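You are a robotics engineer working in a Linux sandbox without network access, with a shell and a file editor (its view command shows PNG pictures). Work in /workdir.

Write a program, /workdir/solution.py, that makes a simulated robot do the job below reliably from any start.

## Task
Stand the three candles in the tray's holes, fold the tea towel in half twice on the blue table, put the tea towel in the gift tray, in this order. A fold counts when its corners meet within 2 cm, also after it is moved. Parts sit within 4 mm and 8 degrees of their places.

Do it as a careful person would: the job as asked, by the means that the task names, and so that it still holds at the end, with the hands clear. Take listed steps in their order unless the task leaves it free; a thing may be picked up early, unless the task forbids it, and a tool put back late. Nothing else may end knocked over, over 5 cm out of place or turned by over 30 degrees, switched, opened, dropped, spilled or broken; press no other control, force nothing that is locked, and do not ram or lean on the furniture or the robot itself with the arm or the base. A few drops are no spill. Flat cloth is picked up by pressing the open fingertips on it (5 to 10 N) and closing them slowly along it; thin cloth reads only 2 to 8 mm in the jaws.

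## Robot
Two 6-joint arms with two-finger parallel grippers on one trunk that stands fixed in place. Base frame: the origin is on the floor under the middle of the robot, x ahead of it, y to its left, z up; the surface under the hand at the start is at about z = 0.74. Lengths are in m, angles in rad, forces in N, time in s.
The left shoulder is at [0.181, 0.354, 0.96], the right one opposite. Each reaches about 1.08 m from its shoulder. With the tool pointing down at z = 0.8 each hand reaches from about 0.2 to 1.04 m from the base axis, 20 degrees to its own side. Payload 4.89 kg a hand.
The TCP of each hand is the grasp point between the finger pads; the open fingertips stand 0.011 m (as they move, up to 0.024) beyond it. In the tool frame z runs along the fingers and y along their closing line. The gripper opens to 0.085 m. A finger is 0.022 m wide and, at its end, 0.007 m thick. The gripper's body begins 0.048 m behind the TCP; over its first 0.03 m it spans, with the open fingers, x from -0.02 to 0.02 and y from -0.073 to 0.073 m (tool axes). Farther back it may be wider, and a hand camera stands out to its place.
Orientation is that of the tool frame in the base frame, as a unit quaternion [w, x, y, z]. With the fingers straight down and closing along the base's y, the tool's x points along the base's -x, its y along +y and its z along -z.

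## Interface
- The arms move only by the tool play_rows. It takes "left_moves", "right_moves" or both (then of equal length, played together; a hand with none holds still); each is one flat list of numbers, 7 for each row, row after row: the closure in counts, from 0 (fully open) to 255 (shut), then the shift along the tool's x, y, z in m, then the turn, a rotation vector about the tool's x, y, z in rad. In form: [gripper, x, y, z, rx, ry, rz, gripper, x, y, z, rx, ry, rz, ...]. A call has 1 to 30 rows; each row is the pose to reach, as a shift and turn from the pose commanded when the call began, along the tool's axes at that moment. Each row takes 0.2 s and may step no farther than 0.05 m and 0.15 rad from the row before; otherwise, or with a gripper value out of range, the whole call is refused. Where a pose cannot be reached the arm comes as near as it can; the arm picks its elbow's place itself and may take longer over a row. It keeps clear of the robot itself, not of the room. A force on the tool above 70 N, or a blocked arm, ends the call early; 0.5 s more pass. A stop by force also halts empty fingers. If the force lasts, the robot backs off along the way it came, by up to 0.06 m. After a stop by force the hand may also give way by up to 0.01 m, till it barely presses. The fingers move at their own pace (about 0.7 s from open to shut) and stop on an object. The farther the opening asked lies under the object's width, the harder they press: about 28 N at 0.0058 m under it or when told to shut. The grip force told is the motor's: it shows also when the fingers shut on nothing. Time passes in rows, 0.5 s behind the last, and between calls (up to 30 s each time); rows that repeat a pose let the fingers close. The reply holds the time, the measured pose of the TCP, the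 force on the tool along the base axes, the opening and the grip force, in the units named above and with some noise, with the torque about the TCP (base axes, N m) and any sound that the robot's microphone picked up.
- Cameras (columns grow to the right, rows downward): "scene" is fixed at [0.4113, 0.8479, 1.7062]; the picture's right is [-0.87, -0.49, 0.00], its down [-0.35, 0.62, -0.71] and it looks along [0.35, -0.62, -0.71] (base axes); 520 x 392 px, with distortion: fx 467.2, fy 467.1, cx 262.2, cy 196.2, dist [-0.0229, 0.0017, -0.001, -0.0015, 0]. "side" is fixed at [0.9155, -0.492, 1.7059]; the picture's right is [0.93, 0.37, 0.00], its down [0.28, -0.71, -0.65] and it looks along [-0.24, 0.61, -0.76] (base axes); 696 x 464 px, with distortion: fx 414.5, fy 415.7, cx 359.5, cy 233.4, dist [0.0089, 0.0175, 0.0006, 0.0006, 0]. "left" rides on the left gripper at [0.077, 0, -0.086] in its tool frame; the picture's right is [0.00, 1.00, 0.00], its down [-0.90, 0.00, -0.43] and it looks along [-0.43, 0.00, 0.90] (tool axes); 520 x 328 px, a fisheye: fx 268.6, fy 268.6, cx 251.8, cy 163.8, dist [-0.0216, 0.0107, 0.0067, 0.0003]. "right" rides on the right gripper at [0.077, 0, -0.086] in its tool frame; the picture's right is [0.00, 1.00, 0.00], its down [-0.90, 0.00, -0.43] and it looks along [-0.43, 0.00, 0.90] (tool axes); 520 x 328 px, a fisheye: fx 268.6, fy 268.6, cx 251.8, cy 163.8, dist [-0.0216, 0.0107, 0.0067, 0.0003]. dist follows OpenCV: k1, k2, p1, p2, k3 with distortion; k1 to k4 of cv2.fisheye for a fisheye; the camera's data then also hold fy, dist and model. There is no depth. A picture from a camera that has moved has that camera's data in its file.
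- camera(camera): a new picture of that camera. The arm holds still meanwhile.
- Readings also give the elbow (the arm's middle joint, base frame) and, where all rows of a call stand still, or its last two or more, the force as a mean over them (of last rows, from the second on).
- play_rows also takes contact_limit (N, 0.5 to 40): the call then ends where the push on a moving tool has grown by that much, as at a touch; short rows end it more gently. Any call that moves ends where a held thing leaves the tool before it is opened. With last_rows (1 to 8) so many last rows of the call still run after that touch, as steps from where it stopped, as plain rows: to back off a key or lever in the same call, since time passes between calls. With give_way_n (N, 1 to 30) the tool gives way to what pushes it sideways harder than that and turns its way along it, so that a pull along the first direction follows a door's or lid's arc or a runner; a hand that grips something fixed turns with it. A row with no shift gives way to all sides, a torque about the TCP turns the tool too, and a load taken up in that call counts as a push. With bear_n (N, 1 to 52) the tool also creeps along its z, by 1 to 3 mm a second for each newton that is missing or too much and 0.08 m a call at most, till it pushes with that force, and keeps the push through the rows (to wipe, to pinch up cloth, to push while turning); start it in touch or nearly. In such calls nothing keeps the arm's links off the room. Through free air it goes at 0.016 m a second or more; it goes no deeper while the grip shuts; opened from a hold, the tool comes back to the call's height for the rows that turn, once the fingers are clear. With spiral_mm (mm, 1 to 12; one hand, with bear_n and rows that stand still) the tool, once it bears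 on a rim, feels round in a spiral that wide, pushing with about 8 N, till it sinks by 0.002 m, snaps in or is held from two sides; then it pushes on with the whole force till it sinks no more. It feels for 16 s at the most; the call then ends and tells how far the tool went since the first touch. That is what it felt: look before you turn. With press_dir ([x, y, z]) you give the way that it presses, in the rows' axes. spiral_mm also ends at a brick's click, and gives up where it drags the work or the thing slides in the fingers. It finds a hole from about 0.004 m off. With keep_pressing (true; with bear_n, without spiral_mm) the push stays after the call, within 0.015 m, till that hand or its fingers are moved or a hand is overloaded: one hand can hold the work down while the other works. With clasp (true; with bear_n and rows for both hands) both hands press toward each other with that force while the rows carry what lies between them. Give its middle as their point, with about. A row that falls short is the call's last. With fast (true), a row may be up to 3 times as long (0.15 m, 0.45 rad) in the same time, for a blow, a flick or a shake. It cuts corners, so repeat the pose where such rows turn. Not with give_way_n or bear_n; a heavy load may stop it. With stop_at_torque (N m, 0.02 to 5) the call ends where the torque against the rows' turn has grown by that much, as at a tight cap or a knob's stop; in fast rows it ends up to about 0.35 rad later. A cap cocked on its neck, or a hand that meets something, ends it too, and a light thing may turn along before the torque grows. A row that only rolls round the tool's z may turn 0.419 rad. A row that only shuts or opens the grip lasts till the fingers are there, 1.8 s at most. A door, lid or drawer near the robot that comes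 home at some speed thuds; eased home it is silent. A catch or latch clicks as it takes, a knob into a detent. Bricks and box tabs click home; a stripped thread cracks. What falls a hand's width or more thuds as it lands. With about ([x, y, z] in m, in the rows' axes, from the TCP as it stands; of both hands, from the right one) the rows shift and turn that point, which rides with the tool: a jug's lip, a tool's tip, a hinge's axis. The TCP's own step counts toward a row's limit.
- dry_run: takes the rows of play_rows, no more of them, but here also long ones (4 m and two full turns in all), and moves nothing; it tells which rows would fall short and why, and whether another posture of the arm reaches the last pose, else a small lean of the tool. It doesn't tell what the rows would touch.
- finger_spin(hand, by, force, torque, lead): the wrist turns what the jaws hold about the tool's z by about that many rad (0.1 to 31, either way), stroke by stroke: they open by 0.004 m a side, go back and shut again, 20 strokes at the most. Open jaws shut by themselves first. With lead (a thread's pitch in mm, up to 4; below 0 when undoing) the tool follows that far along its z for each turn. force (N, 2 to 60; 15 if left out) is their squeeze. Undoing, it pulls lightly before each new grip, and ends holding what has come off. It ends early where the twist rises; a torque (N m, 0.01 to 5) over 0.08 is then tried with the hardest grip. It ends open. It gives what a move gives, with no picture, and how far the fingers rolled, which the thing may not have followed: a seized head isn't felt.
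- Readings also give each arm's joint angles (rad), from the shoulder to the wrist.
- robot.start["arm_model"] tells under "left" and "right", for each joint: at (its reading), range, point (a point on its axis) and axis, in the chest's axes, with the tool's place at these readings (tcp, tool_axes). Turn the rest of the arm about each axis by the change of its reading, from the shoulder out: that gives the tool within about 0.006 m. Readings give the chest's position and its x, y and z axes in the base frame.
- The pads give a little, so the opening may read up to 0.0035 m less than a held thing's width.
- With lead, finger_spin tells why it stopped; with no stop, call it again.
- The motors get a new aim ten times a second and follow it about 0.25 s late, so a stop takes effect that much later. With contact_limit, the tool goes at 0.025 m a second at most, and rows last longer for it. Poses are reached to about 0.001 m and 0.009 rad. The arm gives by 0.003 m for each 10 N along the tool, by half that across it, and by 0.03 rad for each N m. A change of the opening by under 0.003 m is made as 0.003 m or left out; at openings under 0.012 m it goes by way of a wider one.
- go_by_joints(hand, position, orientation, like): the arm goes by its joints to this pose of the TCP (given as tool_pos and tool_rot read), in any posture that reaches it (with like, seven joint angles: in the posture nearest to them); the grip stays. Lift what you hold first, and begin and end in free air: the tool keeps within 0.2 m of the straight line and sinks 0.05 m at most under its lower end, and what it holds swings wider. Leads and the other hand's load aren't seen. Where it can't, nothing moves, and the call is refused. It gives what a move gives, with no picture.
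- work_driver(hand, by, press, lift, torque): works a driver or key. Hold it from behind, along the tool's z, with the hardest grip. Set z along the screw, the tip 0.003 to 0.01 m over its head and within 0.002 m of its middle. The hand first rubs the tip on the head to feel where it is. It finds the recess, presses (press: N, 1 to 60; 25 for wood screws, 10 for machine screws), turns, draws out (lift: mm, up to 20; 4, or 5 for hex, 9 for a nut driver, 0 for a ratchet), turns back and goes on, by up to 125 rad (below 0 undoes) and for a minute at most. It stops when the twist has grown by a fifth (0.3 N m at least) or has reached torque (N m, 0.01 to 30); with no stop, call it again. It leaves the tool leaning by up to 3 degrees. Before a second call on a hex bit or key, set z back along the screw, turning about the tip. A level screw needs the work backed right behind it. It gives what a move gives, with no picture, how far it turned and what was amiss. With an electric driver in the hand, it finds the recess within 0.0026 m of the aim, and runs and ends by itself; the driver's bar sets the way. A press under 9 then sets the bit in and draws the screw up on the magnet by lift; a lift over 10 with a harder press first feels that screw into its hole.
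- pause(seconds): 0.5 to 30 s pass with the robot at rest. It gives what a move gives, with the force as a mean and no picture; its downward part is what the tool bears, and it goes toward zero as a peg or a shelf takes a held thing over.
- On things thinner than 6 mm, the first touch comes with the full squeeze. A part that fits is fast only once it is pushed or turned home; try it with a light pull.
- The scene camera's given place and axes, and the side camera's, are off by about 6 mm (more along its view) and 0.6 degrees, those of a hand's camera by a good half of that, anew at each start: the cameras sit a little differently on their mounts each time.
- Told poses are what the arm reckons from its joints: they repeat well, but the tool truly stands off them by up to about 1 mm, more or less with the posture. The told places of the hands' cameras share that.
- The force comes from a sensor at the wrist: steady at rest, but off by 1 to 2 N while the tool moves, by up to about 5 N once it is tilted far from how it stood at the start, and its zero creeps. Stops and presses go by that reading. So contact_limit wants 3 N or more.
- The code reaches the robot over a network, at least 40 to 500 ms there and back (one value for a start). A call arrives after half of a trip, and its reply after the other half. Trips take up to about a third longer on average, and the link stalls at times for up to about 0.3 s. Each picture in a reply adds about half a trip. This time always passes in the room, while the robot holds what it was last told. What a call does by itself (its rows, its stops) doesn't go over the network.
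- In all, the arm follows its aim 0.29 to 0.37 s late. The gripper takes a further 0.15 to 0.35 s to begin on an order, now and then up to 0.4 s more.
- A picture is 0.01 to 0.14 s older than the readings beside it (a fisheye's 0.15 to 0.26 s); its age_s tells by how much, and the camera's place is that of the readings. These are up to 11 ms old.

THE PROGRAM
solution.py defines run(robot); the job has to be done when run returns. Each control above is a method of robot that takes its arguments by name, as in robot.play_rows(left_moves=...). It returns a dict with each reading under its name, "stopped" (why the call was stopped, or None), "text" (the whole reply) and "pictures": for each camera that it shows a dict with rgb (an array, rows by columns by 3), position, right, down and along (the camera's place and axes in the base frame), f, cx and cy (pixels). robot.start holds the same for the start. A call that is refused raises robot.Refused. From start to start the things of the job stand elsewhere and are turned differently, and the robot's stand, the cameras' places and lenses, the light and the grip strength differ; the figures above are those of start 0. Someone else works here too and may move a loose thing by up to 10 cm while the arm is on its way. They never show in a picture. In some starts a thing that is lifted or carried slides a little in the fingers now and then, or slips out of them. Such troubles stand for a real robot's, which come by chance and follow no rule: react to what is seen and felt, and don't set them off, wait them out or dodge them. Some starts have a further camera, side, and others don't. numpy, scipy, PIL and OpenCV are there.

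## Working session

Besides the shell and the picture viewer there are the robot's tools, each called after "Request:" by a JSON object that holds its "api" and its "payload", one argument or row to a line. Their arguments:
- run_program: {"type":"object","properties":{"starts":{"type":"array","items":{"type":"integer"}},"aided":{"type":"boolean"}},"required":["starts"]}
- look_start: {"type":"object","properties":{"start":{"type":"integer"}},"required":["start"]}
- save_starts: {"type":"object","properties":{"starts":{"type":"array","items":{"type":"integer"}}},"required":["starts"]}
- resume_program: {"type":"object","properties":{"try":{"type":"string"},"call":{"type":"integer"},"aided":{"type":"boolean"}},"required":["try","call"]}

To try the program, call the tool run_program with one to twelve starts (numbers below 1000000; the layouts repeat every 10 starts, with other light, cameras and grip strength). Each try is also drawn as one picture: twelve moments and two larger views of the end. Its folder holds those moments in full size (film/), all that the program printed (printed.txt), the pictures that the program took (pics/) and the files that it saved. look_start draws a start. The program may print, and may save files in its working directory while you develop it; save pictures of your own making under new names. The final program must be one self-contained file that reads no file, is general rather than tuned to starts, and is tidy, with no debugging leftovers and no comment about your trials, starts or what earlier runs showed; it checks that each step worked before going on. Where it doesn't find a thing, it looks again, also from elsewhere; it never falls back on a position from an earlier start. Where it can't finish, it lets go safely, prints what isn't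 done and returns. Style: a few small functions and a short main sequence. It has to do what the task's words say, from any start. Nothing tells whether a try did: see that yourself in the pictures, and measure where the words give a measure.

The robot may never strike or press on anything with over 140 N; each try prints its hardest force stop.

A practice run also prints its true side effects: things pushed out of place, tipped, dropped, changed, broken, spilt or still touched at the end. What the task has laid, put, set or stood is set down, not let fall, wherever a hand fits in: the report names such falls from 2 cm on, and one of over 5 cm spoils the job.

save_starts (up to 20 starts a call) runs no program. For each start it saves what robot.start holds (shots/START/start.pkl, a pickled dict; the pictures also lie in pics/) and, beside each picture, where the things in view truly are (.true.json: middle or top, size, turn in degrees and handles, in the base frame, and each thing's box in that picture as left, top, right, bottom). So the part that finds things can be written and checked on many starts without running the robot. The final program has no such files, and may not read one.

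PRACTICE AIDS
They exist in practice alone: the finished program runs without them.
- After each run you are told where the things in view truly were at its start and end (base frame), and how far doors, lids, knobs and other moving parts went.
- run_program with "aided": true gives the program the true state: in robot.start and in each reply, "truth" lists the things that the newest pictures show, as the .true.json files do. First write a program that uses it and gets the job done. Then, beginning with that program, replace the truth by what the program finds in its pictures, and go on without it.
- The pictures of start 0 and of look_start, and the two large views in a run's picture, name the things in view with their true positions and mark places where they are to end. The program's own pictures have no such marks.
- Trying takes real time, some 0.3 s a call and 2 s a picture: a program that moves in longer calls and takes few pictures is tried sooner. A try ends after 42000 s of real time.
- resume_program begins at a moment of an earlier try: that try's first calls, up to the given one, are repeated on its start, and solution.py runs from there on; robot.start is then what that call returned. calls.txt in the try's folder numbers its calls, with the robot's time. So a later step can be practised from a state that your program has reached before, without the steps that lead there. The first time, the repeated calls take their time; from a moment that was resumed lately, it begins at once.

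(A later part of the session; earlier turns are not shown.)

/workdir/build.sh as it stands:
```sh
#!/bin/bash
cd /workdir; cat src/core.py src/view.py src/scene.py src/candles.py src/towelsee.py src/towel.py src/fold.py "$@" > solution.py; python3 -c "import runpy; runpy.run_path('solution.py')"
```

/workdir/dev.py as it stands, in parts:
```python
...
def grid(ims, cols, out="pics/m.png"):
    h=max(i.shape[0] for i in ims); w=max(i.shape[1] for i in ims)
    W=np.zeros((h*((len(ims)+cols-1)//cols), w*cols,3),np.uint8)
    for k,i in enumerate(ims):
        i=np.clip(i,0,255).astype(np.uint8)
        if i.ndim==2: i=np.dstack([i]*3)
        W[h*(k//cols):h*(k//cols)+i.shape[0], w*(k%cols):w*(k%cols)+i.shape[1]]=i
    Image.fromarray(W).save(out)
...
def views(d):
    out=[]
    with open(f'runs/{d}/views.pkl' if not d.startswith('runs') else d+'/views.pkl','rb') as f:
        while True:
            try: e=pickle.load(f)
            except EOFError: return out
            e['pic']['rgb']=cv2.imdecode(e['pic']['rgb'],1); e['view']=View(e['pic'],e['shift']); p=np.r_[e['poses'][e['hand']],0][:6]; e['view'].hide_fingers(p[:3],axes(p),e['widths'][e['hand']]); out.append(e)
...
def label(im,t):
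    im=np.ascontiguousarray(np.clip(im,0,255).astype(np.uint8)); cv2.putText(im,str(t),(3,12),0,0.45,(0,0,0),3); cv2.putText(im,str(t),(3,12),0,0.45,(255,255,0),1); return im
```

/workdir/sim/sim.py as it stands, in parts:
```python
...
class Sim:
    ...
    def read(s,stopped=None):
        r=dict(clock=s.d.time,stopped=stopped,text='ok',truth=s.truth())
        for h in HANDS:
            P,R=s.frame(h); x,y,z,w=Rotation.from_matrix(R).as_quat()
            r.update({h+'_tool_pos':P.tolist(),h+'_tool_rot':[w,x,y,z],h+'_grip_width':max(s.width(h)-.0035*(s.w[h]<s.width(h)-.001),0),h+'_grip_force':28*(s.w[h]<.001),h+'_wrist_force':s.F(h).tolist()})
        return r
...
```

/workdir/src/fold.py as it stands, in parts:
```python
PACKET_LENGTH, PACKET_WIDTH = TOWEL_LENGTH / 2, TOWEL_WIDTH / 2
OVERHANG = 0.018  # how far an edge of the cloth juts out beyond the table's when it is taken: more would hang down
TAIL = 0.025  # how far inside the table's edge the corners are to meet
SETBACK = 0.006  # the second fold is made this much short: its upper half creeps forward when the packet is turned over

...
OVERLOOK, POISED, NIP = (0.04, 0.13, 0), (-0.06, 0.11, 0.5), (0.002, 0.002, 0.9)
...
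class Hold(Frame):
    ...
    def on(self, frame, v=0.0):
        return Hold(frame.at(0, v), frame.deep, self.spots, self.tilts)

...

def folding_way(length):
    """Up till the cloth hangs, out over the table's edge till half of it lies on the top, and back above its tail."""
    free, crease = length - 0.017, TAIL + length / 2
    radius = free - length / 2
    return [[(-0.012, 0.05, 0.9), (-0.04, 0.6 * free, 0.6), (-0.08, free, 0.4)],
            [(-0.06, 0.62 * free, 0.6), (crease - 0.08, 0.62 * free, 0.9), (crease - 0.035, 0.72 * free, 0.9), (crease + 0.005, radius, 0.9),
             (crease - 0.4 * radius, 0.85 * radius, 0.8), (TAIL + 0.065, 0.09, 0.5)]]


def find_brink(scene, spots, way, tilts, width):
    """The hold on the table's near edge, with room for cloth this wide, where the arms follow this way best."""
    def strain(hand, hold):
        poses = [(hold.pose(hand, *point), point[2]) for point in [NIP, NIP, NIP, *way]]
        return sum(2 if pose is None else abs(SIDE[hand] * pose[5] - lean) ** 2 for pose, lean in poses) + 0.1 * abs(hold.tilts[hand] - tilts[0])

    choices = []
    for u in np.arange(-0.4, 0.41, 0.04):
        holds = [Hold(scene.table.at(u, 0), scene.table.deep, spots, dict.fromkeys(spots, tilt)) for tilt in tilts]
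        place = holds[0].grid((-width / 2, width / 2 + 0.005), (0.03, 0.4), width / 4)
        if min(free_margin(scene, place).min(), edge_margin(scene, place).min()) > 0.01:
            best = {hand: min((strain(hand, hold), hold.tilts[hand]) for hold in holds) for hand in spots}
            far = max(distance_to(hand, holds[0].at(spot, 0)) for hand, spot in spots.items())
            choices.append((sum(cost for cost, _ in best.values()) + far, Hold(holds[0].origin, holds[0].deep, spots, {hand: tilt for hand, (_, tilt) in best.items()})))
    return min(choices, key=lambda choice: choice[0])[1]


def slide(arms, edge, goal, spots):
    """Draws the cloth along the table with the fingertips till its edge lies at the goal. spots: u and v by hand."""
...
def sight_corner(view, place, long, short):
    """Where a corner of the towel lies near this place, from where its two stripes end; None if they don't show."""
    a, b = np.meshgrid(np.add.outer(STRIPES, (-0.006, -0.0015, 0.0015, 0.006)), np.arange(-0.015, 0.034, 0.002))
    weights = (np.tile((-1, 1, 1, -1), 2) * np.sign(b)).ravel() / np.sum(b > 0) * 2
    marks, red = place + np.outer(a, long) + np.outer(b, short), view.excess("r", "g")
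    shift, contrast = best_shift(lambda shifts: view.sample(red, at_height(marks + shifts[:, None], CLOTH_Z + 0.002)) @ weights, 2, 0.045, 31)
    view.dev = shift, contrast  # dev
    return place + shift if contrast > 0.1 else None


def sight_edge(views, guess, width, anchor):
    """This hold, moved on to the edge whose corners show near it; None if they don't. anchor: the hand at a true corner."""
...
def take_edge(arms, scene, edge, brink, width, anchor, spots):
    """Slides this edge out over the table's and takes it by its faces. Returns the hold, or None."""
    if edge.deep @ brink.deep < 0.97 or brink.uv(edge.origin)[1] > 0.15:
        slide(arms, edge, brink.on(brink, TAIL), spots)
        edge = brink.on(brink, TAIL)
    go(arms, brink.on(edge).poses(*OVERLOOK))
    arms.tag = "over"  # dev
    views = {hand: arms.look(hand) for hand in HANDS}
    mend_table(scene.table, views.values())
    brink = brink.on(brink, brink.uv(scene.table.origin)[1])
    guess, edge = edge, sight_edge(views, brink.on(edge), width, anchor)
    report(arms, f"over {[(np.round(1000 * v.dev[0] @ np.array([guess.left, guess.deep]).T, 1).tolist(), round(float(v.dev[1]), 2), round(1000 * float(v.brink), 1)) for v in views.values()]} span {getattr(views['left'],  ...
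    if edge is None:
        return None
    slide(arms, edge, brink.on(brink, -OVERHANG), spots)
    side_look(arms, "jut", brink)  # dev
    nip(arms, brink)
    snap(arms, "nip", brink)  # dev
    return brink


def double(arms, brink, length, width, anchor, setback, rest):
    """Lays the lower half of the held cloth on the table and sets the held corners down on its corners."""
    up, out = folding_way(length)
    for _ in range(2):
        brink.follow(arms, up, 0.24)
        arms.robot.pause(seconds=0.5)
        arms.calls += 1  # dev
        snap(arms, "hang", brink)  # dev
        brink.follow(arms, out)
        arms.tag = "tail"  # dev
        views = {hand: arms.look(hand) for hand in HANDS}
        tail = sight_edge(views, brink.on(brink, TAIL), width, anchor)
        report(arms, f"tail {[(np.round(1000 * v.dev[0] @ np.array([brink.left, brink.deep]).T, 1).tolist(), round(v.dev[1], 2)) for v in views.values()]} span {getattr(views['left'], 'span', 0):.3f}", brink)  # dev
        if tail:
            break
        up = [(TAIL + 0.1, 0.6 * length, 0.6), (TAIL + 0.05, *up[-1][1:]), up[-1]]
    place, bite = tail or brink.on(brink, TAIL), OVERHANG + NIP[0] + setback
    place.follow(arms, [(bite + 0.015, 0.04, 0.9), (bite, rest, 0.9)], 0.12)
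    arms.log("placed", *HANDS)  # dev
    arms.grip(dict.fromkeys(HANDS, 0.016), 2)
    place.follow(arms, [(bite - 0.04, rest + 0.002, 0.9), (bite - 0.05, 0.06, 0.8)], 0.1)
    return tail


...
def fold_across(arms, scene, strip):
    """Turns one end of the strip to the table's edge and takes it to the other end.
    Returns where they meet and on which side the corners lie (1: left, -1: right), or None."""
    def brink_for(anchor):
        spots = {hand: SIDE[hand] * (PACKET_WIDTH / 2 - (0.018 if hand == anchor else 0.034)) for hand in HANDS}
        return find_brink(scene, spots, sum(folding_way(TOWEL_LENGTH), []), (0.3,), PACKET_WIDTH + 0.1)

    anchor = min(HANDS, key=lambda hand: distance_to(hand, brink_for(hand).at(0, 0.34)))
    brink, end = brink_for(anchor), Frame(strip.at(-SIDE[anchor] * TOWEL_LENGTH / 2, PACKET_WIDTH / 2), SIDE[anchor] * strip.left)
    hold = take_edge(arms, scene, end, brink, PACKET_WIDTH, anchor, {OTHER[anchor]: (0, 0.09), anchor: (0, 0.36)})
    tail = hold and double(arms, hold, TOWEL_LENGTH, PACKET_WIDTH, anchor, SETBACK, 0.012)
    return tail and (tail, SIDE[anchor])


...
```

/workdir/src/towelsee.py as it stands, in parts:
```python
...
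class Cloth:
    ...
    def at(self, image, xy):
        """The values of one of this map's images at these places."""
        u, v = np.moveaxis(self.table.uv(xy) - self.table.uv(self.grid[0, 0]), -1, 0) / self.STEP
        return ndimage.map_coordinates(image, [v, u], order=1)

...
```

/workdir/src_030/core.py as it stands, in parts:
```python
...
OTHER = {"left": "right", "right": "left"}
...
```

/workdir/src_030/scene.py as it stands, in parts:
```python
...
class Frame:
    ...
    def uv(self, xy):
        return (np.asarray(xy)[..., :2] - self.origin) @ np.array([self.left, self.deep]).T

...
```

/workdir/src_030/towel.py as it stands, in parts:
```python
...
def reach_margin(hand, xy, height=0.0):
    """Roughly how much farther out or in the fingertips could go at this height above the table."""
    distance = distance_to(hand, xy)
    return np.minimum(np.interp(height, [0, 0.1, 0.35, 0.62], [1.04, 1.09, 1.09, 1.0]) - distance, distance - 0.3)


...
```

```bash
cd /workdir; cat runs/032_start127/log.txt; ls runs/032_start127 runs/032_start127/pics; cat dev2.py; cat src/candles.py
```

```text
#0 [0s clk 162.5] resumed 030_start127:76
#3 [12s clk 165.4] == s0: [[994, 253, 747], [954, -194, 741], [764, -238, 743], [733, 253, 741]] open 0.8 top 0.763 pairs [195, 261, 449, 492, 499, 542]
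#6 [27s clk 169.6] == over [([0.3, -0.5], 0.32, -0.0), ([-0.0, -3.1], 0.31, -2.0)] span 0.494: [[230, 260, 6], [-214, 193, 0], [-246, 1, 2], [246, -1, 0]] open 0.8 top 0.763 pairs [195, 261, 449, 492, 499, 542]
#10 [120s clk 180.4] slid l:[0.675 0.192 0.765 0.002 0.006 0.002] w=0.0000 F=[ 1.2 -0.8  3.3] r:[ 0.674 -0.187  0.765  0.004  0.006  0.002] w=0.0000 F=[1.6 0.1 4.5]
#12 [135s clk 181.4] == jut: [[225, 265, 1], [-218, 268, 0], [-244, -16, -2], [246, -16, -8]] open 0.87 top 0.765 pairs [282, 285, 443, 490, 544, 547]
#14 [158s clk 187.0] under l:[ 0.645  0.23   0.786 -1.566  0.004  0.897] w=0.0852 F=[-0.6 -2.2  1.5] r:[ 0.645 -0.224  0.786  1.562  0.006 -0.897] w=0.0852 F=[ 2.8  2.5 -2. ]
#15 [204s clk 190.8] nipped l:[ 0.616  0.23   0.764 -1.562  0.006  0.899] w=0.0015 F=[-0.  -2.2  2.2] r:[ 0.616 -0.224  0.765  1.562  0.006 -0.897] w=0.0015 F=[ 3.5  2.  -1. ]
#16 [207s clk 190.8] == nip: [[225, 265, 1], [-218, 268, 0], [-242, -6, 15], [244, -12, 19]] open 0.86 top 0.765 pairs [275, 278, 443, 486, 540, 541]
#19 [284s clk 194.4] == hang: [[249, -88, 10], [-228, -88, 1], [-242, -83, 349], [244, -88, 357]] open 0.11 top 1.098 pairs [347, 348, 477, 486, 591, 597]
#22 [365s clk 200.4] == tail [([3.9, -28.3], np.float64(0.31)), ([6.2, -30.6], np.float64(0.33))] span 0.492: [[246, -3, -31], [-233, -10, -28], [-242, 84, 102], [243, 81, 111]] open 0.55 top 0.852 pairs [161, 165, 479, 485, 504, 513]
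#23 [404s clk 203.6] placed l:[ 0.63   0.236  0.772 -1.573 -0.001  0.899] w=0.0015 F=[-0.3 -2.2  2. ] r:[ 0.628 -0.218  0.772  1.565 -0.005 -0.896] w=0.0015 F=[ 3.3  2.  -0.9]
#28 [460s clk 211.0] == strip: [[242, -15, -31], [-238, -22, -28], [-244, -12, 2], [244, -14, 2]] open 0.49 top 0.752 pairs [32, 33, 480, 483, 487, 488]
#28 [460s clk 211.0] STRIP depths [145, 146, 149, 145, 143, 143] length 0.492 corners [0.99, 0.99]
#32 [600s clk 226.0] slid r:[ 0.748  0.003  0.766 -0.004  0.006  0.002] w=0.0000 F=[ 1.  -1.4  2.5] l:[ 1.005  0.008  0.768 -0.001  0.553 -0.239] w=0.0000 F=[ 0.  -0.8  3.6]
#36 [626s clk 230.6] == over [([-1.9, -13.2], 0.31, -15.0), ([38.6, 2.7], 0.29, -15.0)] span 0.137: [[231, 414, 0], [95, -18, 0], [63, -14, 2], [173, 427, 2]] open 0.55 top 0.766 pairs [32, 59, 452, 453, 455, 460]
#39 [637s clk 234.1] == s2: [[1072, 233, 741], [640, 97, 741], [644, 65, 743], [1085, 175, 743]] open 0.55 top 0.766 pairs [32, 59, 452, 453, 455, 460]
runs/032_start127:
calls.txt
film
film.png
log.txt
pics
printed.txt
scene.pkl
solution.py
views.pkl

runs/032_start127/pics:
105_left.json
105_left.png
106_right.json
106_right.png
109_left.json
109_left.png
110_right.json
110_right.png
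117_scene.json
117_scene.png
121_right.json
121_right.png
125_right.json
125_right.png
127_left.json
127_left.png
128_right.json
128_right.png
134_left.json
134_left.png
135_right.json
135_right.png
144_left.json
144_left.png
145_right.json
145_right.png
147_left.json
147_left.png
148_right.json
148_right.png
exec(open("/workdir/dev.py").read()); exec(open("/workdir/src/candles.py").read()); exec(open("/workdir/src/towelsee.py").read())
def load_scene(d):
    p=pickle.load(open(f'runs/{d}/scene.pkl','rb'))
    def fr(v):
        f=Frame(v['origin'],v['deep']); f.__dict__.update(v); return f
    sc=Scene(fr(p['table']),fr(p['tray'])); sc.back=p['back']; sc.fixtures=spatial.KDTree(np.vstack([sc.back,(9,9)])); return sc
def maps(d,pat='.'):
    sc=load_scene(d); es=[e for e in views(d) if e['tag'] and re.match(pat,e['tag'])]; out=[]
    for a,b in zip(es,es[1:]):
        if a['tag']==b['tag'] and a['hand']=='left' and b['hand']=='right':
            c=Cloth(sc,[a['view'],b['view']]); t=[x for e in (a,b) for x in e['truth'] or [] if x['name']=='tea towel']
            out.append((a['tag'],c,np.array(t[-1]['own_corners']) if t else None,sc))
    return out
def draw(c,tc,sc,txt,u0=170):
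    im=np.ascontiguousarray(np.clip(c.rgb,0,255).astype(np.uint8))
    if tc is not None:
        for k,p in enumerate(tc):
            q=np.unravel_index(np.linalg.norm(c.grid-p[:2],axis=-1).argmin(),c.mask.shape); cv2.circle(im,(int(q[1]),int(q[0])),4,[(255,0,0),(0,255,0),(0,0,255),(0,0,0)][k],1)
    return label(im[::-1,:u0:-1][40:],txt)


CANDLE_GRIP = CANDLE_HEIGHT - 0.012  # the grasp point above the candle's foot
CLEAR_Z = TABLE_Z + 0.14  # empty fingers pass over everything at this height
FAR_AWAY = (9, 9)
VIEWPOINTS = [(0, 0), (0.12, 0.08), (-0.12, -0.08), (0.08, -0.1)]  # shifts of a survey: to the left, and outwards


class Scene:
    """What is known of the table and the things on it."""

    def __init__(self, table, tray):
        self.table, self.tray = table, tray
        self.candles, self.seated, self.neighbours, self.clutter = [], [], [], np.zeros((0, 2))
        self.fixtures = None

    def room(self, points, ignoring):
        """How far these points are from the things on the table, but for the one at `ignoring`."""
        others = self.clutter[(np.linalg.norm(self.clutter - ignoring, axis=1) > 0.075)
                              & ~in_tray(self.tray, self.clutter, 0.04)]
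        rims = [candle + circle(CANDLE_RADIUS) for candle in self.neighbours]
        return spatial.KDTree(np.vstack([others, *rims, *self.seated, FAR_AWAY])).query(points)[0]


def reach_pose(hand, xy, z, most=0.95, turn=0.0):
    """The pose at this point with the least tilt that the arm reaches; None if there is none."""
    for lean in np.arange(0, most + 0.01, 0.05):
        pose = pose_at((*xy, z), bearing(hand, xy) + turn, lean)
        if spare_reach(hand, pose) > (0.012 if lean < 0.62 else 0.003):
            return pose
    return None


def nearer_hand(xy):
    return min(HANDS, key=lambda hand: distance_to(hand, xy))


def raised(pose, z):
    return np.array([*pose[:2], z, *pose[3:]])


def route(arms, hand, goal):
    """The way of an empty hand to a pose: up first, and down last."""
    here = arms.aim[hand]
    return [within_reach(hand, raised(pose, CLEAR_Z)) for pose in (here, goal) if pose[2] < CLEAR_Z - 0.01] + [goal]


def least_gap(poses, stages):
    """How near the arms come when the hands go from these poses through these stages."""
    gaps = []
    for stage in stages:
        ends = {**poses, **stage}
        gaps.append(arm_gap({hand: np.linspace(poses[hand], ends[hand], 12) for hand in HANDS}).min())
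        poses = ends
    return min(gaps)


def go(arms, goals, opening=JAW_SPAN):
    """Takes the empty hands to their poses, or to rest; one after the other where they might meet."""
    poses = {**arms.rest, **goals}
    turns = [[{hand: poses[hand]} for hand in order] for order in itertools.permutations(HANDS)]
    plans = [[poses], *turns, *([{hand: arms.rest[hand] for hand in last}, first, last] for first, last in turns)]
    for stage in max(plans, key=lambda plan: min(least_gap(arms.aim, plan), 0.25)):
        for _ in range(3):
            arms.move({hand: route(arms, hand, pose) for hand, pose in stage.items()}, jaws=dict.fromkeys(goals, opening))
            if all(np.linalg.norm(arms.pose(hand)[:3] - pose[:3]) < 0.025 for hand, pose in stage.items()):
                break
        else:
            arms.log("STUCK")  # dev
            raise Stuck


def look_at(arms, targets, distance, yaw=None, slant=0.3, offset=0.3):
    """A view of each hand's target from this near, or from as near as the arm gets."""
    def nearest_pose(hand):
        poses = (view_pose(hand, targets[hand], distance + more, yaw, slant, offset) for more in (0, 0.1, 0.2, 0.4))
        return next((pose for pose in poses if pose is not None), arms.rest[hand])

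    go(arms, {hand: nearest_pose(hand) for hand in targets})
    return [arms.look(hand) for hand in targets]


def survey(arms, middle, yaw, attempt=0, distance=0.6):
    """One view of each half of the table; from other places with each attempt."""
    left, out = VIEWPOINTS[attempt % len(VIEWPOINTS)]
    frame = Frame(middle, towards(yaw))
    targets = {hand: at_height(frame.at(left + 0.27 * SIDE[hand], out), TABLE_Z) for hand in HANDS}
    return look_at(arms, targets, distance, yaw, 0.3, 0.2)


def note_things(scene, views):
    """Updates the standing candles and the covered places of the table from these views."""
    scene.candles = []
    for view in views:
        for candle in find_candles(view, scene.table, scene.tray):
            if (np.linalg.norm(candle - view.position[:2]) < 0.65 and any(reach_pose(hand, candle, CLEAR_Z) is not None for hand in HANDS)
                    and all(np.linalg.norm(candle - known) > 0.035 for known in scene.candles)):
                scene.candles.append(candle)
    grid = table_grid(scene.table, 0.005, 0.015)
    blue = np.max([view.sample(view.blue(), at_height(grid, TABLE_Z)) for view in views], axis=0)
    scene.clutter = grid[opened(blue < 0.4, 2)]


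def find_scene(arms):
    """Finds the table, the tray and the candles; None if they aren't to be seen."""
    start = [View(picture) for picture in arms.robot.start["pictures"].values()]
    middle = np.median(table_points(start), axis=0)
    for attempt in range(len(VIEWPOINTS)):
        views = survey(arms, middle - 0.12 * unit(middle), heading(middle), attempt)
        table = find_table(views)
        trays = [tray for view in views if table and (tray := find_tray(view, table))]
        if trays:
            arms.rest = {hand: rest_pose(hand, bearing(hand, table.at(SIDE[hand] * table.length / 2, 0))) for hand in HANDS}
            scene = Scene(table, trays[-1])
            note_things(scene, views)
            back = scene.clutter[table.uv(scene.clutter)[:, 1] > table.depth - 0.15]
            scene.fixtures = spatial.KDTree(np.vstack([back, FAR_AWAY]))
            pickle.dump(dict(table=vars(scene.table), tray=vars(scene.tray), back=back), open("scene.pkl", "wb"))  # dev
            return scene
    return None


def free_spot(scene, candle, hands, reach, room, edge=0.08):
    """A place for this candle on the table, with room round it and within reach of these hands."""
    grid = table_grid(scene.table, 0.01, edge).reshape(-1, 2)
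    grid = grid[~in_tray(scene.tray, grid, room)]
    far = np.max([distance_to(hand, grid) for hand in hands], axis=0)
    cost = (8 * np.maximum(far - reach, 0) + 10 * (far > reach + 0.115) + 0.5 * np.linalg.norm(grid - candle, axis=1)
            - 25 * np.minimum(scene.room(grid, candle), room))
    return grid[cost.argmin()]


def carry_way(scene, hand, start, end):
    """The way of a candle's foot from start to end: round what lies between or, failing that, over it."""
    ways = []
    for detour in np.arange(-0.24, 0.25, 0.03):
        share = np.linspace(0, 1, int((np.linalg.norm(end - start) + 2 * abs(detour)) / 0.035) + 2)[:, None]
        way = start + share * (end - start) + detour * np.sin(np.pi * share) * across(unit(end - start))
        height = np.where(in_tray(scene.tray, way, 0.065), TRAY_RIM + 0.022, TABLE_Z + 0.022)
        height[1:-1][scene.room(way[1:-1], start) < 0.05] = TABLE_Z + 0.11
        height = np.maximum(height, ndimage.maximum_filter1d(height, 3) - 0.02)
        depth, far = scene.table.uv(way)[:, 1], distance_to(hand, way)
        astray = depth.min() < min(0.06, depth[0], depth[-1]) or far.max() > max(0.88, far[0], far[-1])
        ways.append((np.sum(height - TABLE_Z) + 9 * astray * abs(detour) / 0.03, np.column_stack([way, height])))
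    return min(ways, key=lambda entry: entry[0])[1]


def holds_candle(arms, hand):
    return 0.036 < arms.width(hand) < 0.05


def sight_candle(arms, scene, hand, spot):
    """Looks closely for a standing candle near this spot and returns its exact place, or None."""
    for _ in range(3):
        view, = look_at(arms, {hand: at_height(spot, TABLE_Z + CANDLE_HEIGHT)}, 0.23)
        seen = [candle for candle in find_candles(view, scene.table, scene.tray) if np.linalg.norm(candle - spot) < 0.15]
        nearest, *scene.neighbours = sorted(seen, key=lambda candle: np.linalg.norm(candle - spot)) or [None]
        if nearest is None or np.linalg.norm(nearest - spot) < 0.03:
            return nearest
        spot = nearest
    return None


def grip_turn(scene, hand, spot):
    """How far the hand is to turn from the arm's direction so that its fingers pass the candles nearby."""
    def room(turn):
        fingers = spot + np.outer([-0.04, 0.04], across(towards(bearing(hand, spot) + turn)))
        return spatial.distance.cdist(fingers, [*scene.neighbours, FAR_AWAY]).min()

    turns = [turn for turn in (0, 0.4, -0.4, 0.8, -0.8, 1.2, -1.2) if reach_pose(hand, spot, CLEAR_Z, turn=turn) is not None]
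    return max(turns, key=lambda turn: min(room(turn), 0.044), default=0)


def grasp_candle(arms, hand, pose, opening=0.068):
    go(arms, {hand: raised(pose, pose[2] + 0.04)}, opening)
    if not arms.move({hand: [pose]}, contact_limit=5):
        arms.grip({hand: 0.03})
    arms.log(f"grasp {pose}", hand)  # dev
    return holds_candle(arms, hand)


def carry_candle(arms, scene, hand, start, end, floor):
    """Takes the candle at start and brings it over end. Returns whether the hand still holds it."""
    turn = grip_turn(scene, hand, start)
    poses = [reach_pose(hand, xy, z, turn=by) for xy, by in ((start, turn), (end, 0)) for z in (TABLE_Z + CANDLE_GRIP, CLEAR_Z)]
    if any(pose is None for pose in poses):
        return False
    tilt = max(pose[4] for pose in poses)
    feet = [(*start, TABLE_Z), *carry_way(scene, hand, start, end), (*end, floor + 0.035)]
    turns = np.interp(range(len(feet)), [2, len(feet) - 0.99], [turn, 0])
    way = [pose_at((x, y, z + CANDLE_GRIP), bearing(hand, (x, y)) + by, tilt) for (x, y, z), by in zip(feet, turns)]
    if grasp_candle(arms, hand, way[0]):
        arms.move({hand: way[1:]})
    arms.log(f"carried to {end} top {max(f[2] for f in feet):.3f}", hand)  # dev
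    return holds_candle(arms, hand)


def let_go(arms, hand):
    arms.grip({hand: max(0.056, arms.jaws[hand])})
    arms.move({hand: [raised(arms.aim[hand], max(CLEAR_Z, arms.aim[hand][2]))]})


def lower(arms, hand, z, force=6):
    """Lowers the hand towards this height till what it holds touches."""
    arms.move({hand: [raised(arms.aim[hand], z - 0.004)]}, contact_limit=force)
    arms.log("lowered " + arms.text()[:40], hand)  # dev


def seat_candle(arms, hand):
    """Lowers the held candle into the hole under it, feeling for the hole if it meets the rim. Returns whether it is in."""
    def seated():
        return (arms.pose(hand)[2] < TRAY_FLOOR + CANDLE_GRIP + 0.005
                or held_lid_height(arms.look(hand), arms.pose(hand)) < TRAY_FLOOR + CANDLE_HEIGHT + 0.006)

    for force in (6, 12):
        lower(arms, hand, TRAY_FLOOR + CANDLE_GRIP, force)
        if seated():
            return True
    down = axes(arms.aim[hand]).T @ [0, 0, -1]
    arms.play({hand: [(arms.aim[hand], arms.jaws[hand])] * 2}, bear_n=8, spiral_mm=5, press_dir=list(map(float, down)))
    arms.log("spiral " + arms.text(), hand)  # dev
    return seated()


def put_back(arms, hand, spot):
    """Stands the held candle on the table again."""
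    back = pose_at((*spot, TABLE_Z + CANDLE_GRIP + 0.035), bearing(hand, spot), arms.aim[hand][4])
    arms.move({hand: [within_reach(hand, raised(pose, CLEAR_Z + 0.04)) for pose in (arms.aim[hand], back)] + [back]})
    arms.log("PUT BACK")  # dev
    lower(arms, hand, TABLE_Z + CANDLE_GRIP)


def sight_holes(arms, scene):
    """Looks closely at the insert; returns the places of its empty holes, or None if it isn't seen."""
    for distance in (0.26, 0.26, 0.45, 0.26):
        view, = look_at(arms, {"right": at_height(scene.tray.origin, INSERT_TOP)}, distance, scene.tray.yaw, 0.2, 0.25)
        expected, tray = scene.tray.origin, find_tray(view, scene.table)
        scene.tray = tray or scene.tray
        if tray and distance < 0.3 and np.linalg.norm(tray.origin - expected) < 0.04:
            shade = np.log(view.rgb[..., 0] + 10)
            fits = [fit_disc(view, shade, tray.at(k * HOLE_PITCH, 0.003), HOLE_RADIUS, INSERT_TOP) for k in (-1, 0, 1)]
            scene.seated = [tray.at(k * HOLE_PITCH, 0) for k, (_, clarity) in zip((-1, 0, 1), fits) if clarity <= 0.35]
            arms.log(f"holes {fits}")  # dev
            return [hole for hole, clarity in fits if clarity > 0.35]
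    return None


def relay_candle(arms, scene, spot):
    """The left hand brings a candle to where the right one reaches it; returns that place, or None."""
    spot = sight_candle(arms, scene, "left", spot)
    if spot is None:
        return None
    relay = free_spot(scene, spot, HANDS, 0.9, 0.07)
    scene.clutter = scene.clutter[np.linalg.norm(scene.clutter - spot, axis=1) > 0.05]
    held = carry_candle(arms, scene, "left", spot, relay, TABLE_Z)
    if held:
        lower(arms, "left", TABLE_Z + CANDLE_GRIP)
    let_go(arms, "left")
    return relay if held else None


def fetch_candle(arms, scene, spot, hole):
    """Stands the candle near this spot in the hole. Returns whether all went as meant."""
    if reach_pose("right", spot, CLEAR_Z, most=0.5) is None:
        spot = relay_candle(arms, scene, spot)
    if spot is None or (spot := sight_candle(arms, scene, "right", spot)) is None:
        return False
    held = carry_candle(arms, scene, "right", spot, hole, INSERT_TOP)
    scene.clutter = scene.clutter[np.linalg.norm(scene.clutter - spot, axis=1) > 0.05]
    seated = held and tray_in_place(arms.look("right"), scene.tray) and seat_candle(arms, "right")
    if not seated and holds_candle(arms, "right"):
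        put_back(arms, "right", spot)
    let_go(arms, "right")
    return seated


def lying_grip(middle, foot, floor):
    """The grip across a lying candle that leans most towards its foot: that lean, the hand and the pose."""
    place = (*(middle - 0.015 * foot), floor + CANDLE_RADIUS + 0.01)
    for sign in (1, -1):
        for lean in np.arange(0.5, -0.61, -0.05):
            for hand in reversed(HANDS):
                pose = pose_at(place, near_bearing(hand, place, heading(sign * foot)), sign * lean)
                if min(spare_reach(hand, pose), spare_reach(hand, raised(pose, CLEAR_Z))) > 0.012:
                    return min(lean, sign), hand, pose
    return None


def stand_up_candle(arms, scene, views):
    """Stands a fallen candle up again or, if no hand can lean enough for that, lays it where one can."""
    hints = [hint for view in views if (hint := find_fallen(view, scene.table, scene.tray))]
    if not hints:
        return
    middle = max(hints, key=lambda hint: hint[0])[1]
    floor = TRAY_FLOOR if in_tray(scene.tray, middle) else TABLE_Z
    view, = look_at(arms, {nearer_hand(middle): at_height(middle, floor)}, 0.3, slant=0.05, offset=0.2)
    fallen = find_fallen(view, scene.table, scene.tray)
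    arms.log(f"fallen {fallen} {fallen and lying_grip(*fallen[1:], floor)}")  # dev
    if not fallen or fallen[0] < 2.2 or not (grip := lying_grip(*fallen[1:], floor)):
        return
    lean, hand, start = grip
    spot = free_spot(scene, middle, [hand], 0.78, 0.15, edge=0.18)
    yaw = bearing(hand, spot) + np.copysign(np.pi / 2, start[3] - bearing(hand, start))
    end = (pose_at((*spot, TABLE_Z + 0.052), yaw, lean - np.pi / 2) if lean > 0.19
           else pose_at((*spot, TABLE_Z + 0.032), yaw, start[4]))
    if grasp_candle(arms, hand, start, 0.058):
        arms.move({hand: [raised(start, CLEAR_Z), raised(end, CLEAR_Z + 0.02), raised(end, end[2] + 0.025)]})
        lower(arms, hand, end[2] - 0.01)
    let_go(arms, hand)


def place_candle(arms, scene, holes, attempt):
    """One try at filling the first of these holes; it looks for the candles first if none are known."""
    if not scene.candles or not holes:
        views = survey(arms, scene.table.at(0.03, 0.22), scene.table.yaw, attempt)
        note_things(scene, views)
        arms.log(f"candles {scene.candles}")  # dev
        if not scene.candles or not holes:
            stand_up_candle(arms, scene, views)
            return
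    scene.candles.sort(key=lambda candle: -distance_to("right", candle))
    if not fetch_candle(arms, scene, scene.candles.pop(), holes[0]):
        scene.candles = []


def place_candles(arms, scene):
    """Returns whether all three holes have their candles."""
    for attempt in range(16):
        with contextlib.suppress(Stuck):
            holes = sight_holes(arms, scene)
            if holes == []:
                return True
            place_candle(arms, scene, holes, attempt)
    return False
```

View /workdir/runs/032_start127/film.png

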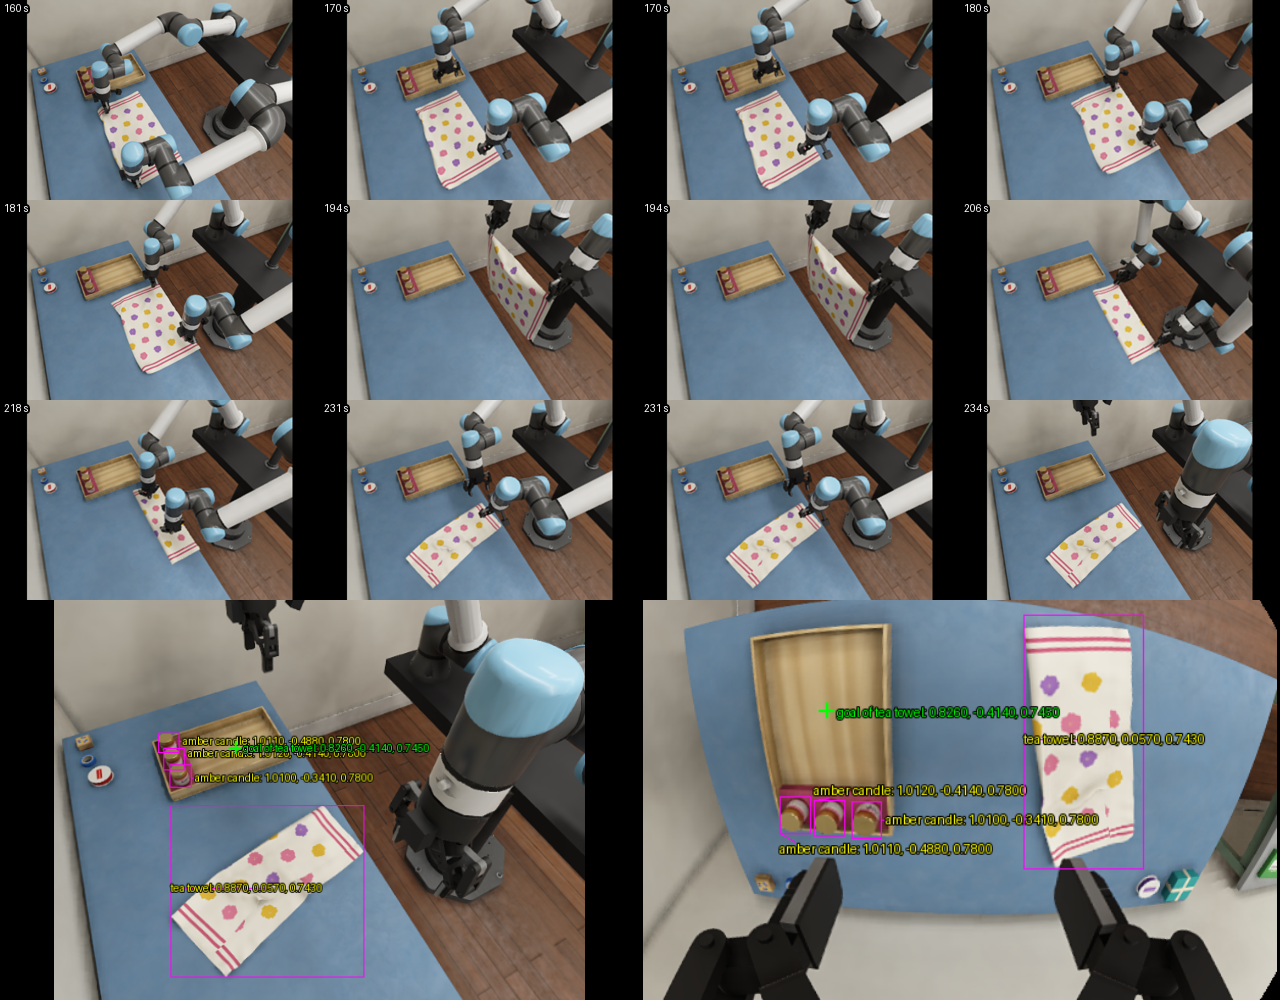

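```bash
cd /workdir; cat dev.py | head -60; cat > t46.py <<'EOF'
import sys
exec(open('dev2.py').read())
es=views(sys.argv[1]); pat=sys.argv[2]
ims=[label(np.clip(e['view'].rgb,0,255).astype(np.uint8),f"{e['call']} {e['tag']} {e['hand']}") for e in es if re.match(pat,e['tag'] or '')]
grid(ims,int(sys.argv[3]) if len(sys.argv)>3 else 3)
EOF
python3 t46.py 032_start127 'over|nip|hang|tail|strip' 3; ls runs/032_start127/film
```

```text
import glob, json, pickle, os, sys
for f in ("core","view","scene"):
    exec(open(f"/workdir/src/{f}.py").read())
from PIL import Image
def grid(ims, cols, out="pics/m.png"):
    h=max(i.shape[0] for i in ims); w=max(i.shape[1] for i in ims)
    W=np.zeros((h*((len(ims)+cols-1)//cols), w*cols,3),np.uint8)
    for k,i in enumerate(ims):
        i=np.clip(i,0,255).astype(np.uint8)
        if i.ndim==2: i=np.dstack([i]*3)
        W[h*(k//cols):h*(k//cols)+i.shape[0], w*(k%cols):w*(k%cols)+i.shape[1]]=i
    Image.fromarray(W).save(out)
def logs(pat):
    return {d.split('start')[-1]: pickle.load(open(d+'/log.pkl','rb')) for d in sorted(glob.glob(f'runs/{pat}'), key=lambda d:int(d.split('start')[-1].split('_')[0])) if os.path.exists(d+'/log.pkl')}
def views(d):
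    out=[]
    with open(f'runs/{d}/views.pkl' if not d.startswith('runs') else d+'/views.pkl','rb') as f:
        while True:
            try: e=pickle.load(f)
            except EOFError: return out
            e['pic']['rgb']=cv2.imdecode(e['pic']['rgb'],1); e['view']=View(e['pic'],e['shift']); p=np.r_[e['poses'][e['hand']],0][:6]; e['view'].hide_fingers(p[:3],axes(p),e['widths'][e['hand']]); out.append(e)
def true_table(es):
    t=[x for e in es for x in (e['truth'] or []) if x['name']=='blue table'][0]; d=towards(np.radians(t['yaw']+90))
    T=Frame(np.array(t['top'][:2])-0.34*d,d); T.length=1.3; T.depth=.7; return T
def label(im,t):
    im=np.ascontiguousarray(np.clip(im,0,255).astype(np.uint8)); cv2.putText(im,str(t),(3,12),0,0.45,(0,0,0),3); cv2.putText(im,str(t),(3,12),0,0.45,(255,255,0),1); return im
00_160s.png
01_170s.png
02_170s.png
03_180s.png
04_181s.png
05_194s.png
06_194s.png
07_206s.png
08_218s.png
09_231s.png
10_231s.png
11_234s.png
```

View /workdir/pics/m.png

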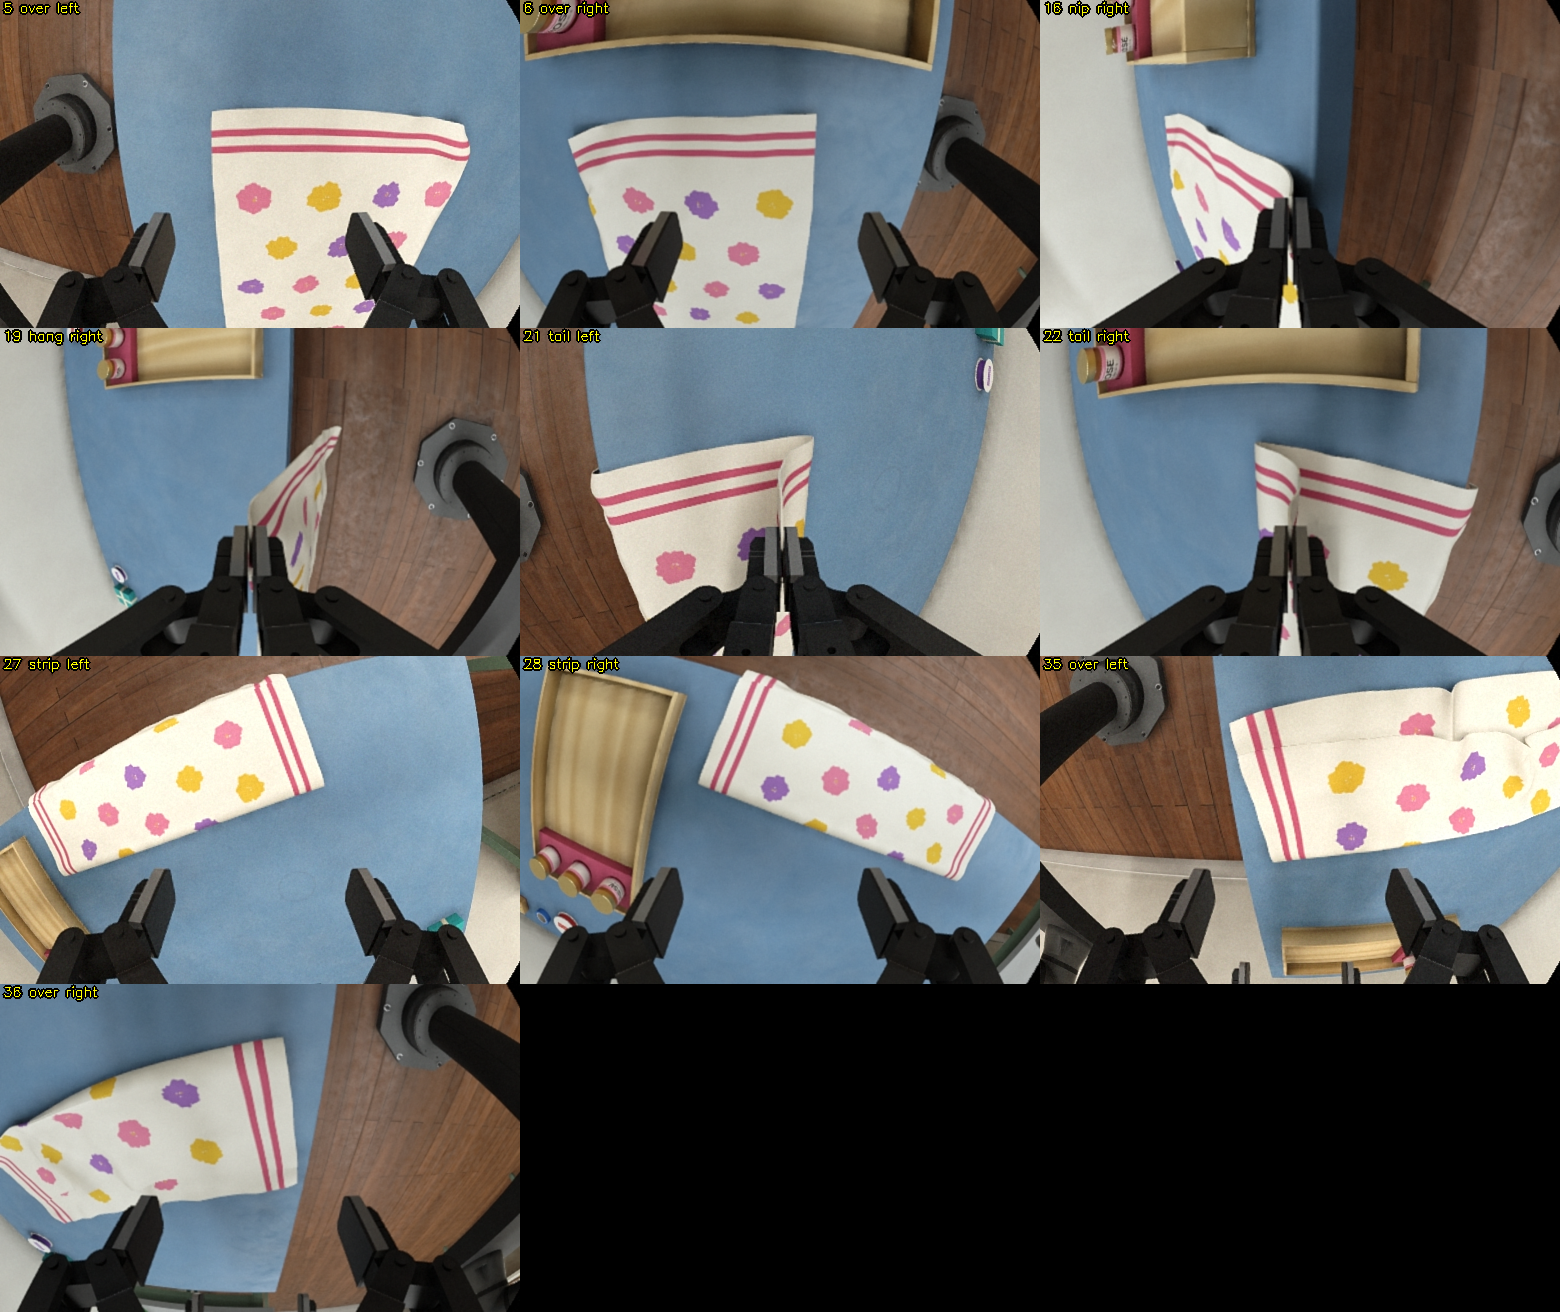

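```bash
cd /workdir; python3 - <<'EOF'
s=open('src/fold.py').read()
s=s.replace('''TAIL = 0.025  # how far inside the table's edge the corners are to meet
''','''INSET = 0.045  # how far inside the table's edge it is brought before that
TAIL = 0.22  # about how far inside the table's edge the corners meet, as a share of the length that is folded
''')
a=s.index('def folding_way'); b=s.index('def find_brink')
s=s[:a]+'''def folding_way(length):
    """Up till the cloth hangs; then out till its tail is over the table's edge, down, and back above the tail."""
    free, tail = length - 0.017, TAIL * length
    crease, radius = tail + length / 2, free - length / 2
    return [[(-0.012, 0.05, 0.9), (-0.04, 0.6 * free, 0.6), (-0.08, free, 0.4)],
            [(-0.06, 0.7 * free, 0.6), (0.45 * free, 0.7 * free, 0.9), (0.62 * free + 0.01, 0.8 * free, 0.9), (crease, radius, 0.9),
             (crease - 0.4 * radius, 0.85 * radius, 0.8), (tail + 0.065, 0.09, 0.5)]]


'''+s[b:]
s=s.replace("2, 0.045, 31)","2, 0.06, 41)")
s=s.replace('''        slide(arms, edge, brink.on(brink, TAIL), spots)
        edge = brink.on(brink, TAIL)''','''        slide(arms, edge, brink.on(brink, INSET), spots)
        edge = brink.on(brink, INSET)''')
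s=s.replace('''        tail = sight_edge(views, brink.on(brink, TAIL), width, anchor)''','''        tail = sight_edge(views, guess, width, anchor)''')
s=s.replace('''    up, out = folding_way(length)
''','''    (up, out), guess = folding_way(length), brink.on(brink, TAIL * length)
''')
s=s.replace('''        if tail:
            break
        up = [(TAIL + 0.1, 0.6 * length, 0.6), (TAIL + 0.05, *up[-1][1:]), up[-1]]
    place, bite = tail or brink.on(brink, TAIL), OVERHANG + NIP[0] + setback''','''        if tail and brink.uv(tail.origin)[1] > 0.008:
            break
        up = [(0.15, 0.6 * length, 0.6), (0.1, *up[-1][1:]), up[-1]]
    place, bite = tail or guess, OVERHANG + NIP[0] + setback''')
s=s.replace('''    hold = take_edge(arms, scene, end, brink, PACKET_WIDTH, anchor, {OTHER[anchor]: (0, 0.09), anchor: (0, 0.36)})''','''    far = next((v for v in np.arange(0.38, 0.26, -0.02) if reach_margin(anchor, brink.at(0, INSET + v)) > 0.02), 0.26)
    hold = take_edge(arms, scene, end, brink, PACKET_WIDTH, anchor, {OTHER[anchor]: (0, 0.06), anchor: (0, far)})''')
s=s.replace("round(v.dev[1], 2))","round(float(v.dev[1]), 2))")
open('src/fold.py','w').write(s)
EOF
cat t45.py; python3 t45.py
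```

```text
import sys,time
S={}
for n in 'core view scene candles towelsee towel fold'.split(): exec(open(f'src/{n}.py').read(),S)
globals().update({k:v for k,v in S.items() if k[0]!='_'})
def load_scene(d):
    p=pickle.load(open(f'runs/{d}/scene.pkl','rb'))
    def fr(v):
        f=Frame(v['origin'],v['deep']); f.__dict__.update(v); return f
    sc=Scene(fr(p['table']),fr(p['tray'])); sc.back=p['back']; sc.fixtures=spatial.KDTree(np.vstack([sc.back,(9,9)])); return sc
for k in range(120,130):
    sc=load_scene(f'030_start{k}')
    for L,W,sp,tl in ((TOWEL_WIDTH,TOWEL_LENGTH,0.227,(0,-0.3,0.3,-0.6)),(TOWEL_LENGTH,0.2,0.065,(0.3,0.45))):
        t=time.time(); way=sum(folding_way(L),[]); b=find_brink(sc,{'left':sp,'right':-sp},way,tl,W); t=time.time()-t
        out=[]
        for p in [OVERLOOK,NIP]+way:
            ps=b.poses(*p); out.append(f"{ps['left'][5]:.1f}/{-ps['right'][5]:.1f}"+(f"({1000*(p[0]-b.uv(fingertips(ps['left']))[1]):.0f})" if abs(p[0]-b.uv(fingertips(ps['left']))[1])>.001 else ''))
        print(k,f'{t:.1f}s u0 {sc.table.uv(b.origin)[0]:.2f}',list(b.tilts.values()),' '.join(out))
120 0.1s u0 0.08 [0, 0] 0.0/0.0 0.9/0.9 0.9/0.9 0.6/0.6 0.4/0.4 0.6/0.6 0.9/0.9 0.9/0.9 0.9/0.9 0.8/0.8 0.5/0.5
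120 0.2s u0 -0.04 [0.3, 0.3] 0.0/0.0 0.9/0.9 0.9/0.9 0.6/0.6 0.4/0.4 0.6/0.6 0.9/0.9 0.9/0.9 0.9/0.9 0.8/0.8 0.5/0.5
121 0.2s u0 0.16 [0, 0] 0.0/0.0 0.9/0.9 0.9/0.9 0.6/0.6 0.4/0.4 0.6/0.6 0.9/0.9 0.9/0.9 0.9/0.9 0.8/0.8 0.5/0.5
121 0.2s u0 0.16 [0.3, 0.3] 0.0/0.0 0.9/0.9 0.9/0.9 0.6/0.6 0.4/0.4 0.6/0.6 0.9/0.9 1.2/0.9(55) 1.1/0.9(90) 1.0/0.8 0.5/0.5
122 0.1s u0 0.08 [0, 0] 0.0/0.0 0.9/0.9 0.9/0.9 0.6/0.6 0.4/0.4 0.6/0.6 0.9/0.9 0.9/0.9 0.9/0.9 0.8/0.8 0.5/0.5
122 0.1s u0 0.04 [0.3, 0.3] 0.0/0.0 0.9/0.9 0.9/0.9 0.6/0.6 0.4/0.4 0.6/0.6 0.9/0.9 0.9/0.9 0.9/0.9 0.8/0.8 0.5/0.5
123 0.1s u0 0.08 [0, 0] 0.0/0.0 0.9/0.9 0.9/0.9 0.6/0.6 0.4/0.4 0.6/0.6 0.9/0.9 0.9/0.9 0.9/0.9 0.8/0.8 0.5/0.5
123 0.1s u0 -0.04 [0.3, 0.3] 0.0/0.0 0.9/0.9 0.9/0.9 0.6/0.6 0.4/0.4 0.6/0.6 0.9/0.9 0.9/0.9 0.9/0.9 0.8/0.8 0.5/0.5
124 0.1s u0 0.08 [0, 0] 0.0/0.0 0.9/0.9 0.9/0.9 0.6/0.6 0.4/0.4 0.6/0.6 0.9/0.9 0.9/0.9 0.9/0.9 0.8/0.8 0.5/0.5
124 0.1s u0 0.04 [0.3, 0.3] 0.0/0.0 0.9/0.9 0.9/0.9 0.6/0.6 0.4/0.4 0.6/0.6 0.9/0.9 0.9/0.9 0.9/0.9 0.8/0.8 0.5/0.5
125 0.1s u0 0.08 [0, 0] 0.0/0.0 0.9/0.9 0.9/0.9 0.6/0.6 0.4/0.4 0.6/0.6 0.9/0.9 0.9/0.9 0.9/0.9 0.8/0.8 0.5/0.5
125 0.1s u0 0.04 [0.3, 0.3] 0.0/0.0 0.9/0.9 0.9/0.9 0.6/0.6 0.4/0.4 0.6/0.6 0.9/0.9 0.9/0.9 0.9/0.9 0.8/0.8 0.5/0.5
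126 0.1s u0 0.12 [0, 0] 0.0/0.0 0.9/0.9 0.9/0.9 0.6/0.6 0.4/0.4 0.6/0.6 0.9/0.9 0.9/0.9 0.9/0.9 0.8/0.8 0.5/0.5
126 0.1s u0 0.12 [0.3, 0.3] 0.0/0.0 0.9/0.9 0.9/0.9 0.6/0.6 0.4/0.4 0.6/0.6 0.9/0.9 0.9/0.9 0.9/0.9 0.8/0.8 0.5/0.5
127 0.1s u0 0.08 [0, 0] 0.0/0.0 0.9/0.9 0.9/0.9 0.6/0.6 0.4/0.4 0.6/0.6 0.9/0.9 0.9/0.9 0.9/0.9 0.8/0.8 0.5/0.5
127 0.1s u0 0.08 [0.3, 0.3] 0.0/0.0 0.9/0.9 0.9/0.9 0.6/0.6 0.4/0.4 0.6/0.6 0.9/0.9 0.9/0.9 0.9/0.9 0.8/0.8 0.5/0.5
128 0.1s u0 0.08 [0, 0] 0.0/0.0 0.9/0.9 0.9/0.9 0.6/0.6 0.4/0.4 0.6/0.6 0.9/0.9 0.9/0.9 0.9/0.9 0.8/0.8 0.5/0.5
128 0.2s u0 -0.04 [0.3, 0.3] 0.0/0.0 0.9/0.9 0.9/0.9 0.6/0.6 0.4/0.4 0.6/0.6 0.9/0.9 0.9/0.9 0.9/0.9 0.8/0.8 0.5/0.5
129 0.1s u0 0.08 [0, 0] 0.0/0.0 0.9/0.9 0.9/0.9 0.6/0.6 0.4/0.4 0.6/0.6 0.9/0.9 0.9/0.9 0.9/0.9 0.8/0.8 0.5/0.5
129 0.1s u0 -0.04 [0.3, 0.3] 0.0/0.0 0.9/0.9 0.9/0.9 0.6/0.6 0.4/0.4 0.6/0.6 0.9/0.9 0.9/0.9 0.9/0.9 0.8/0.8 0.5/0.5
```

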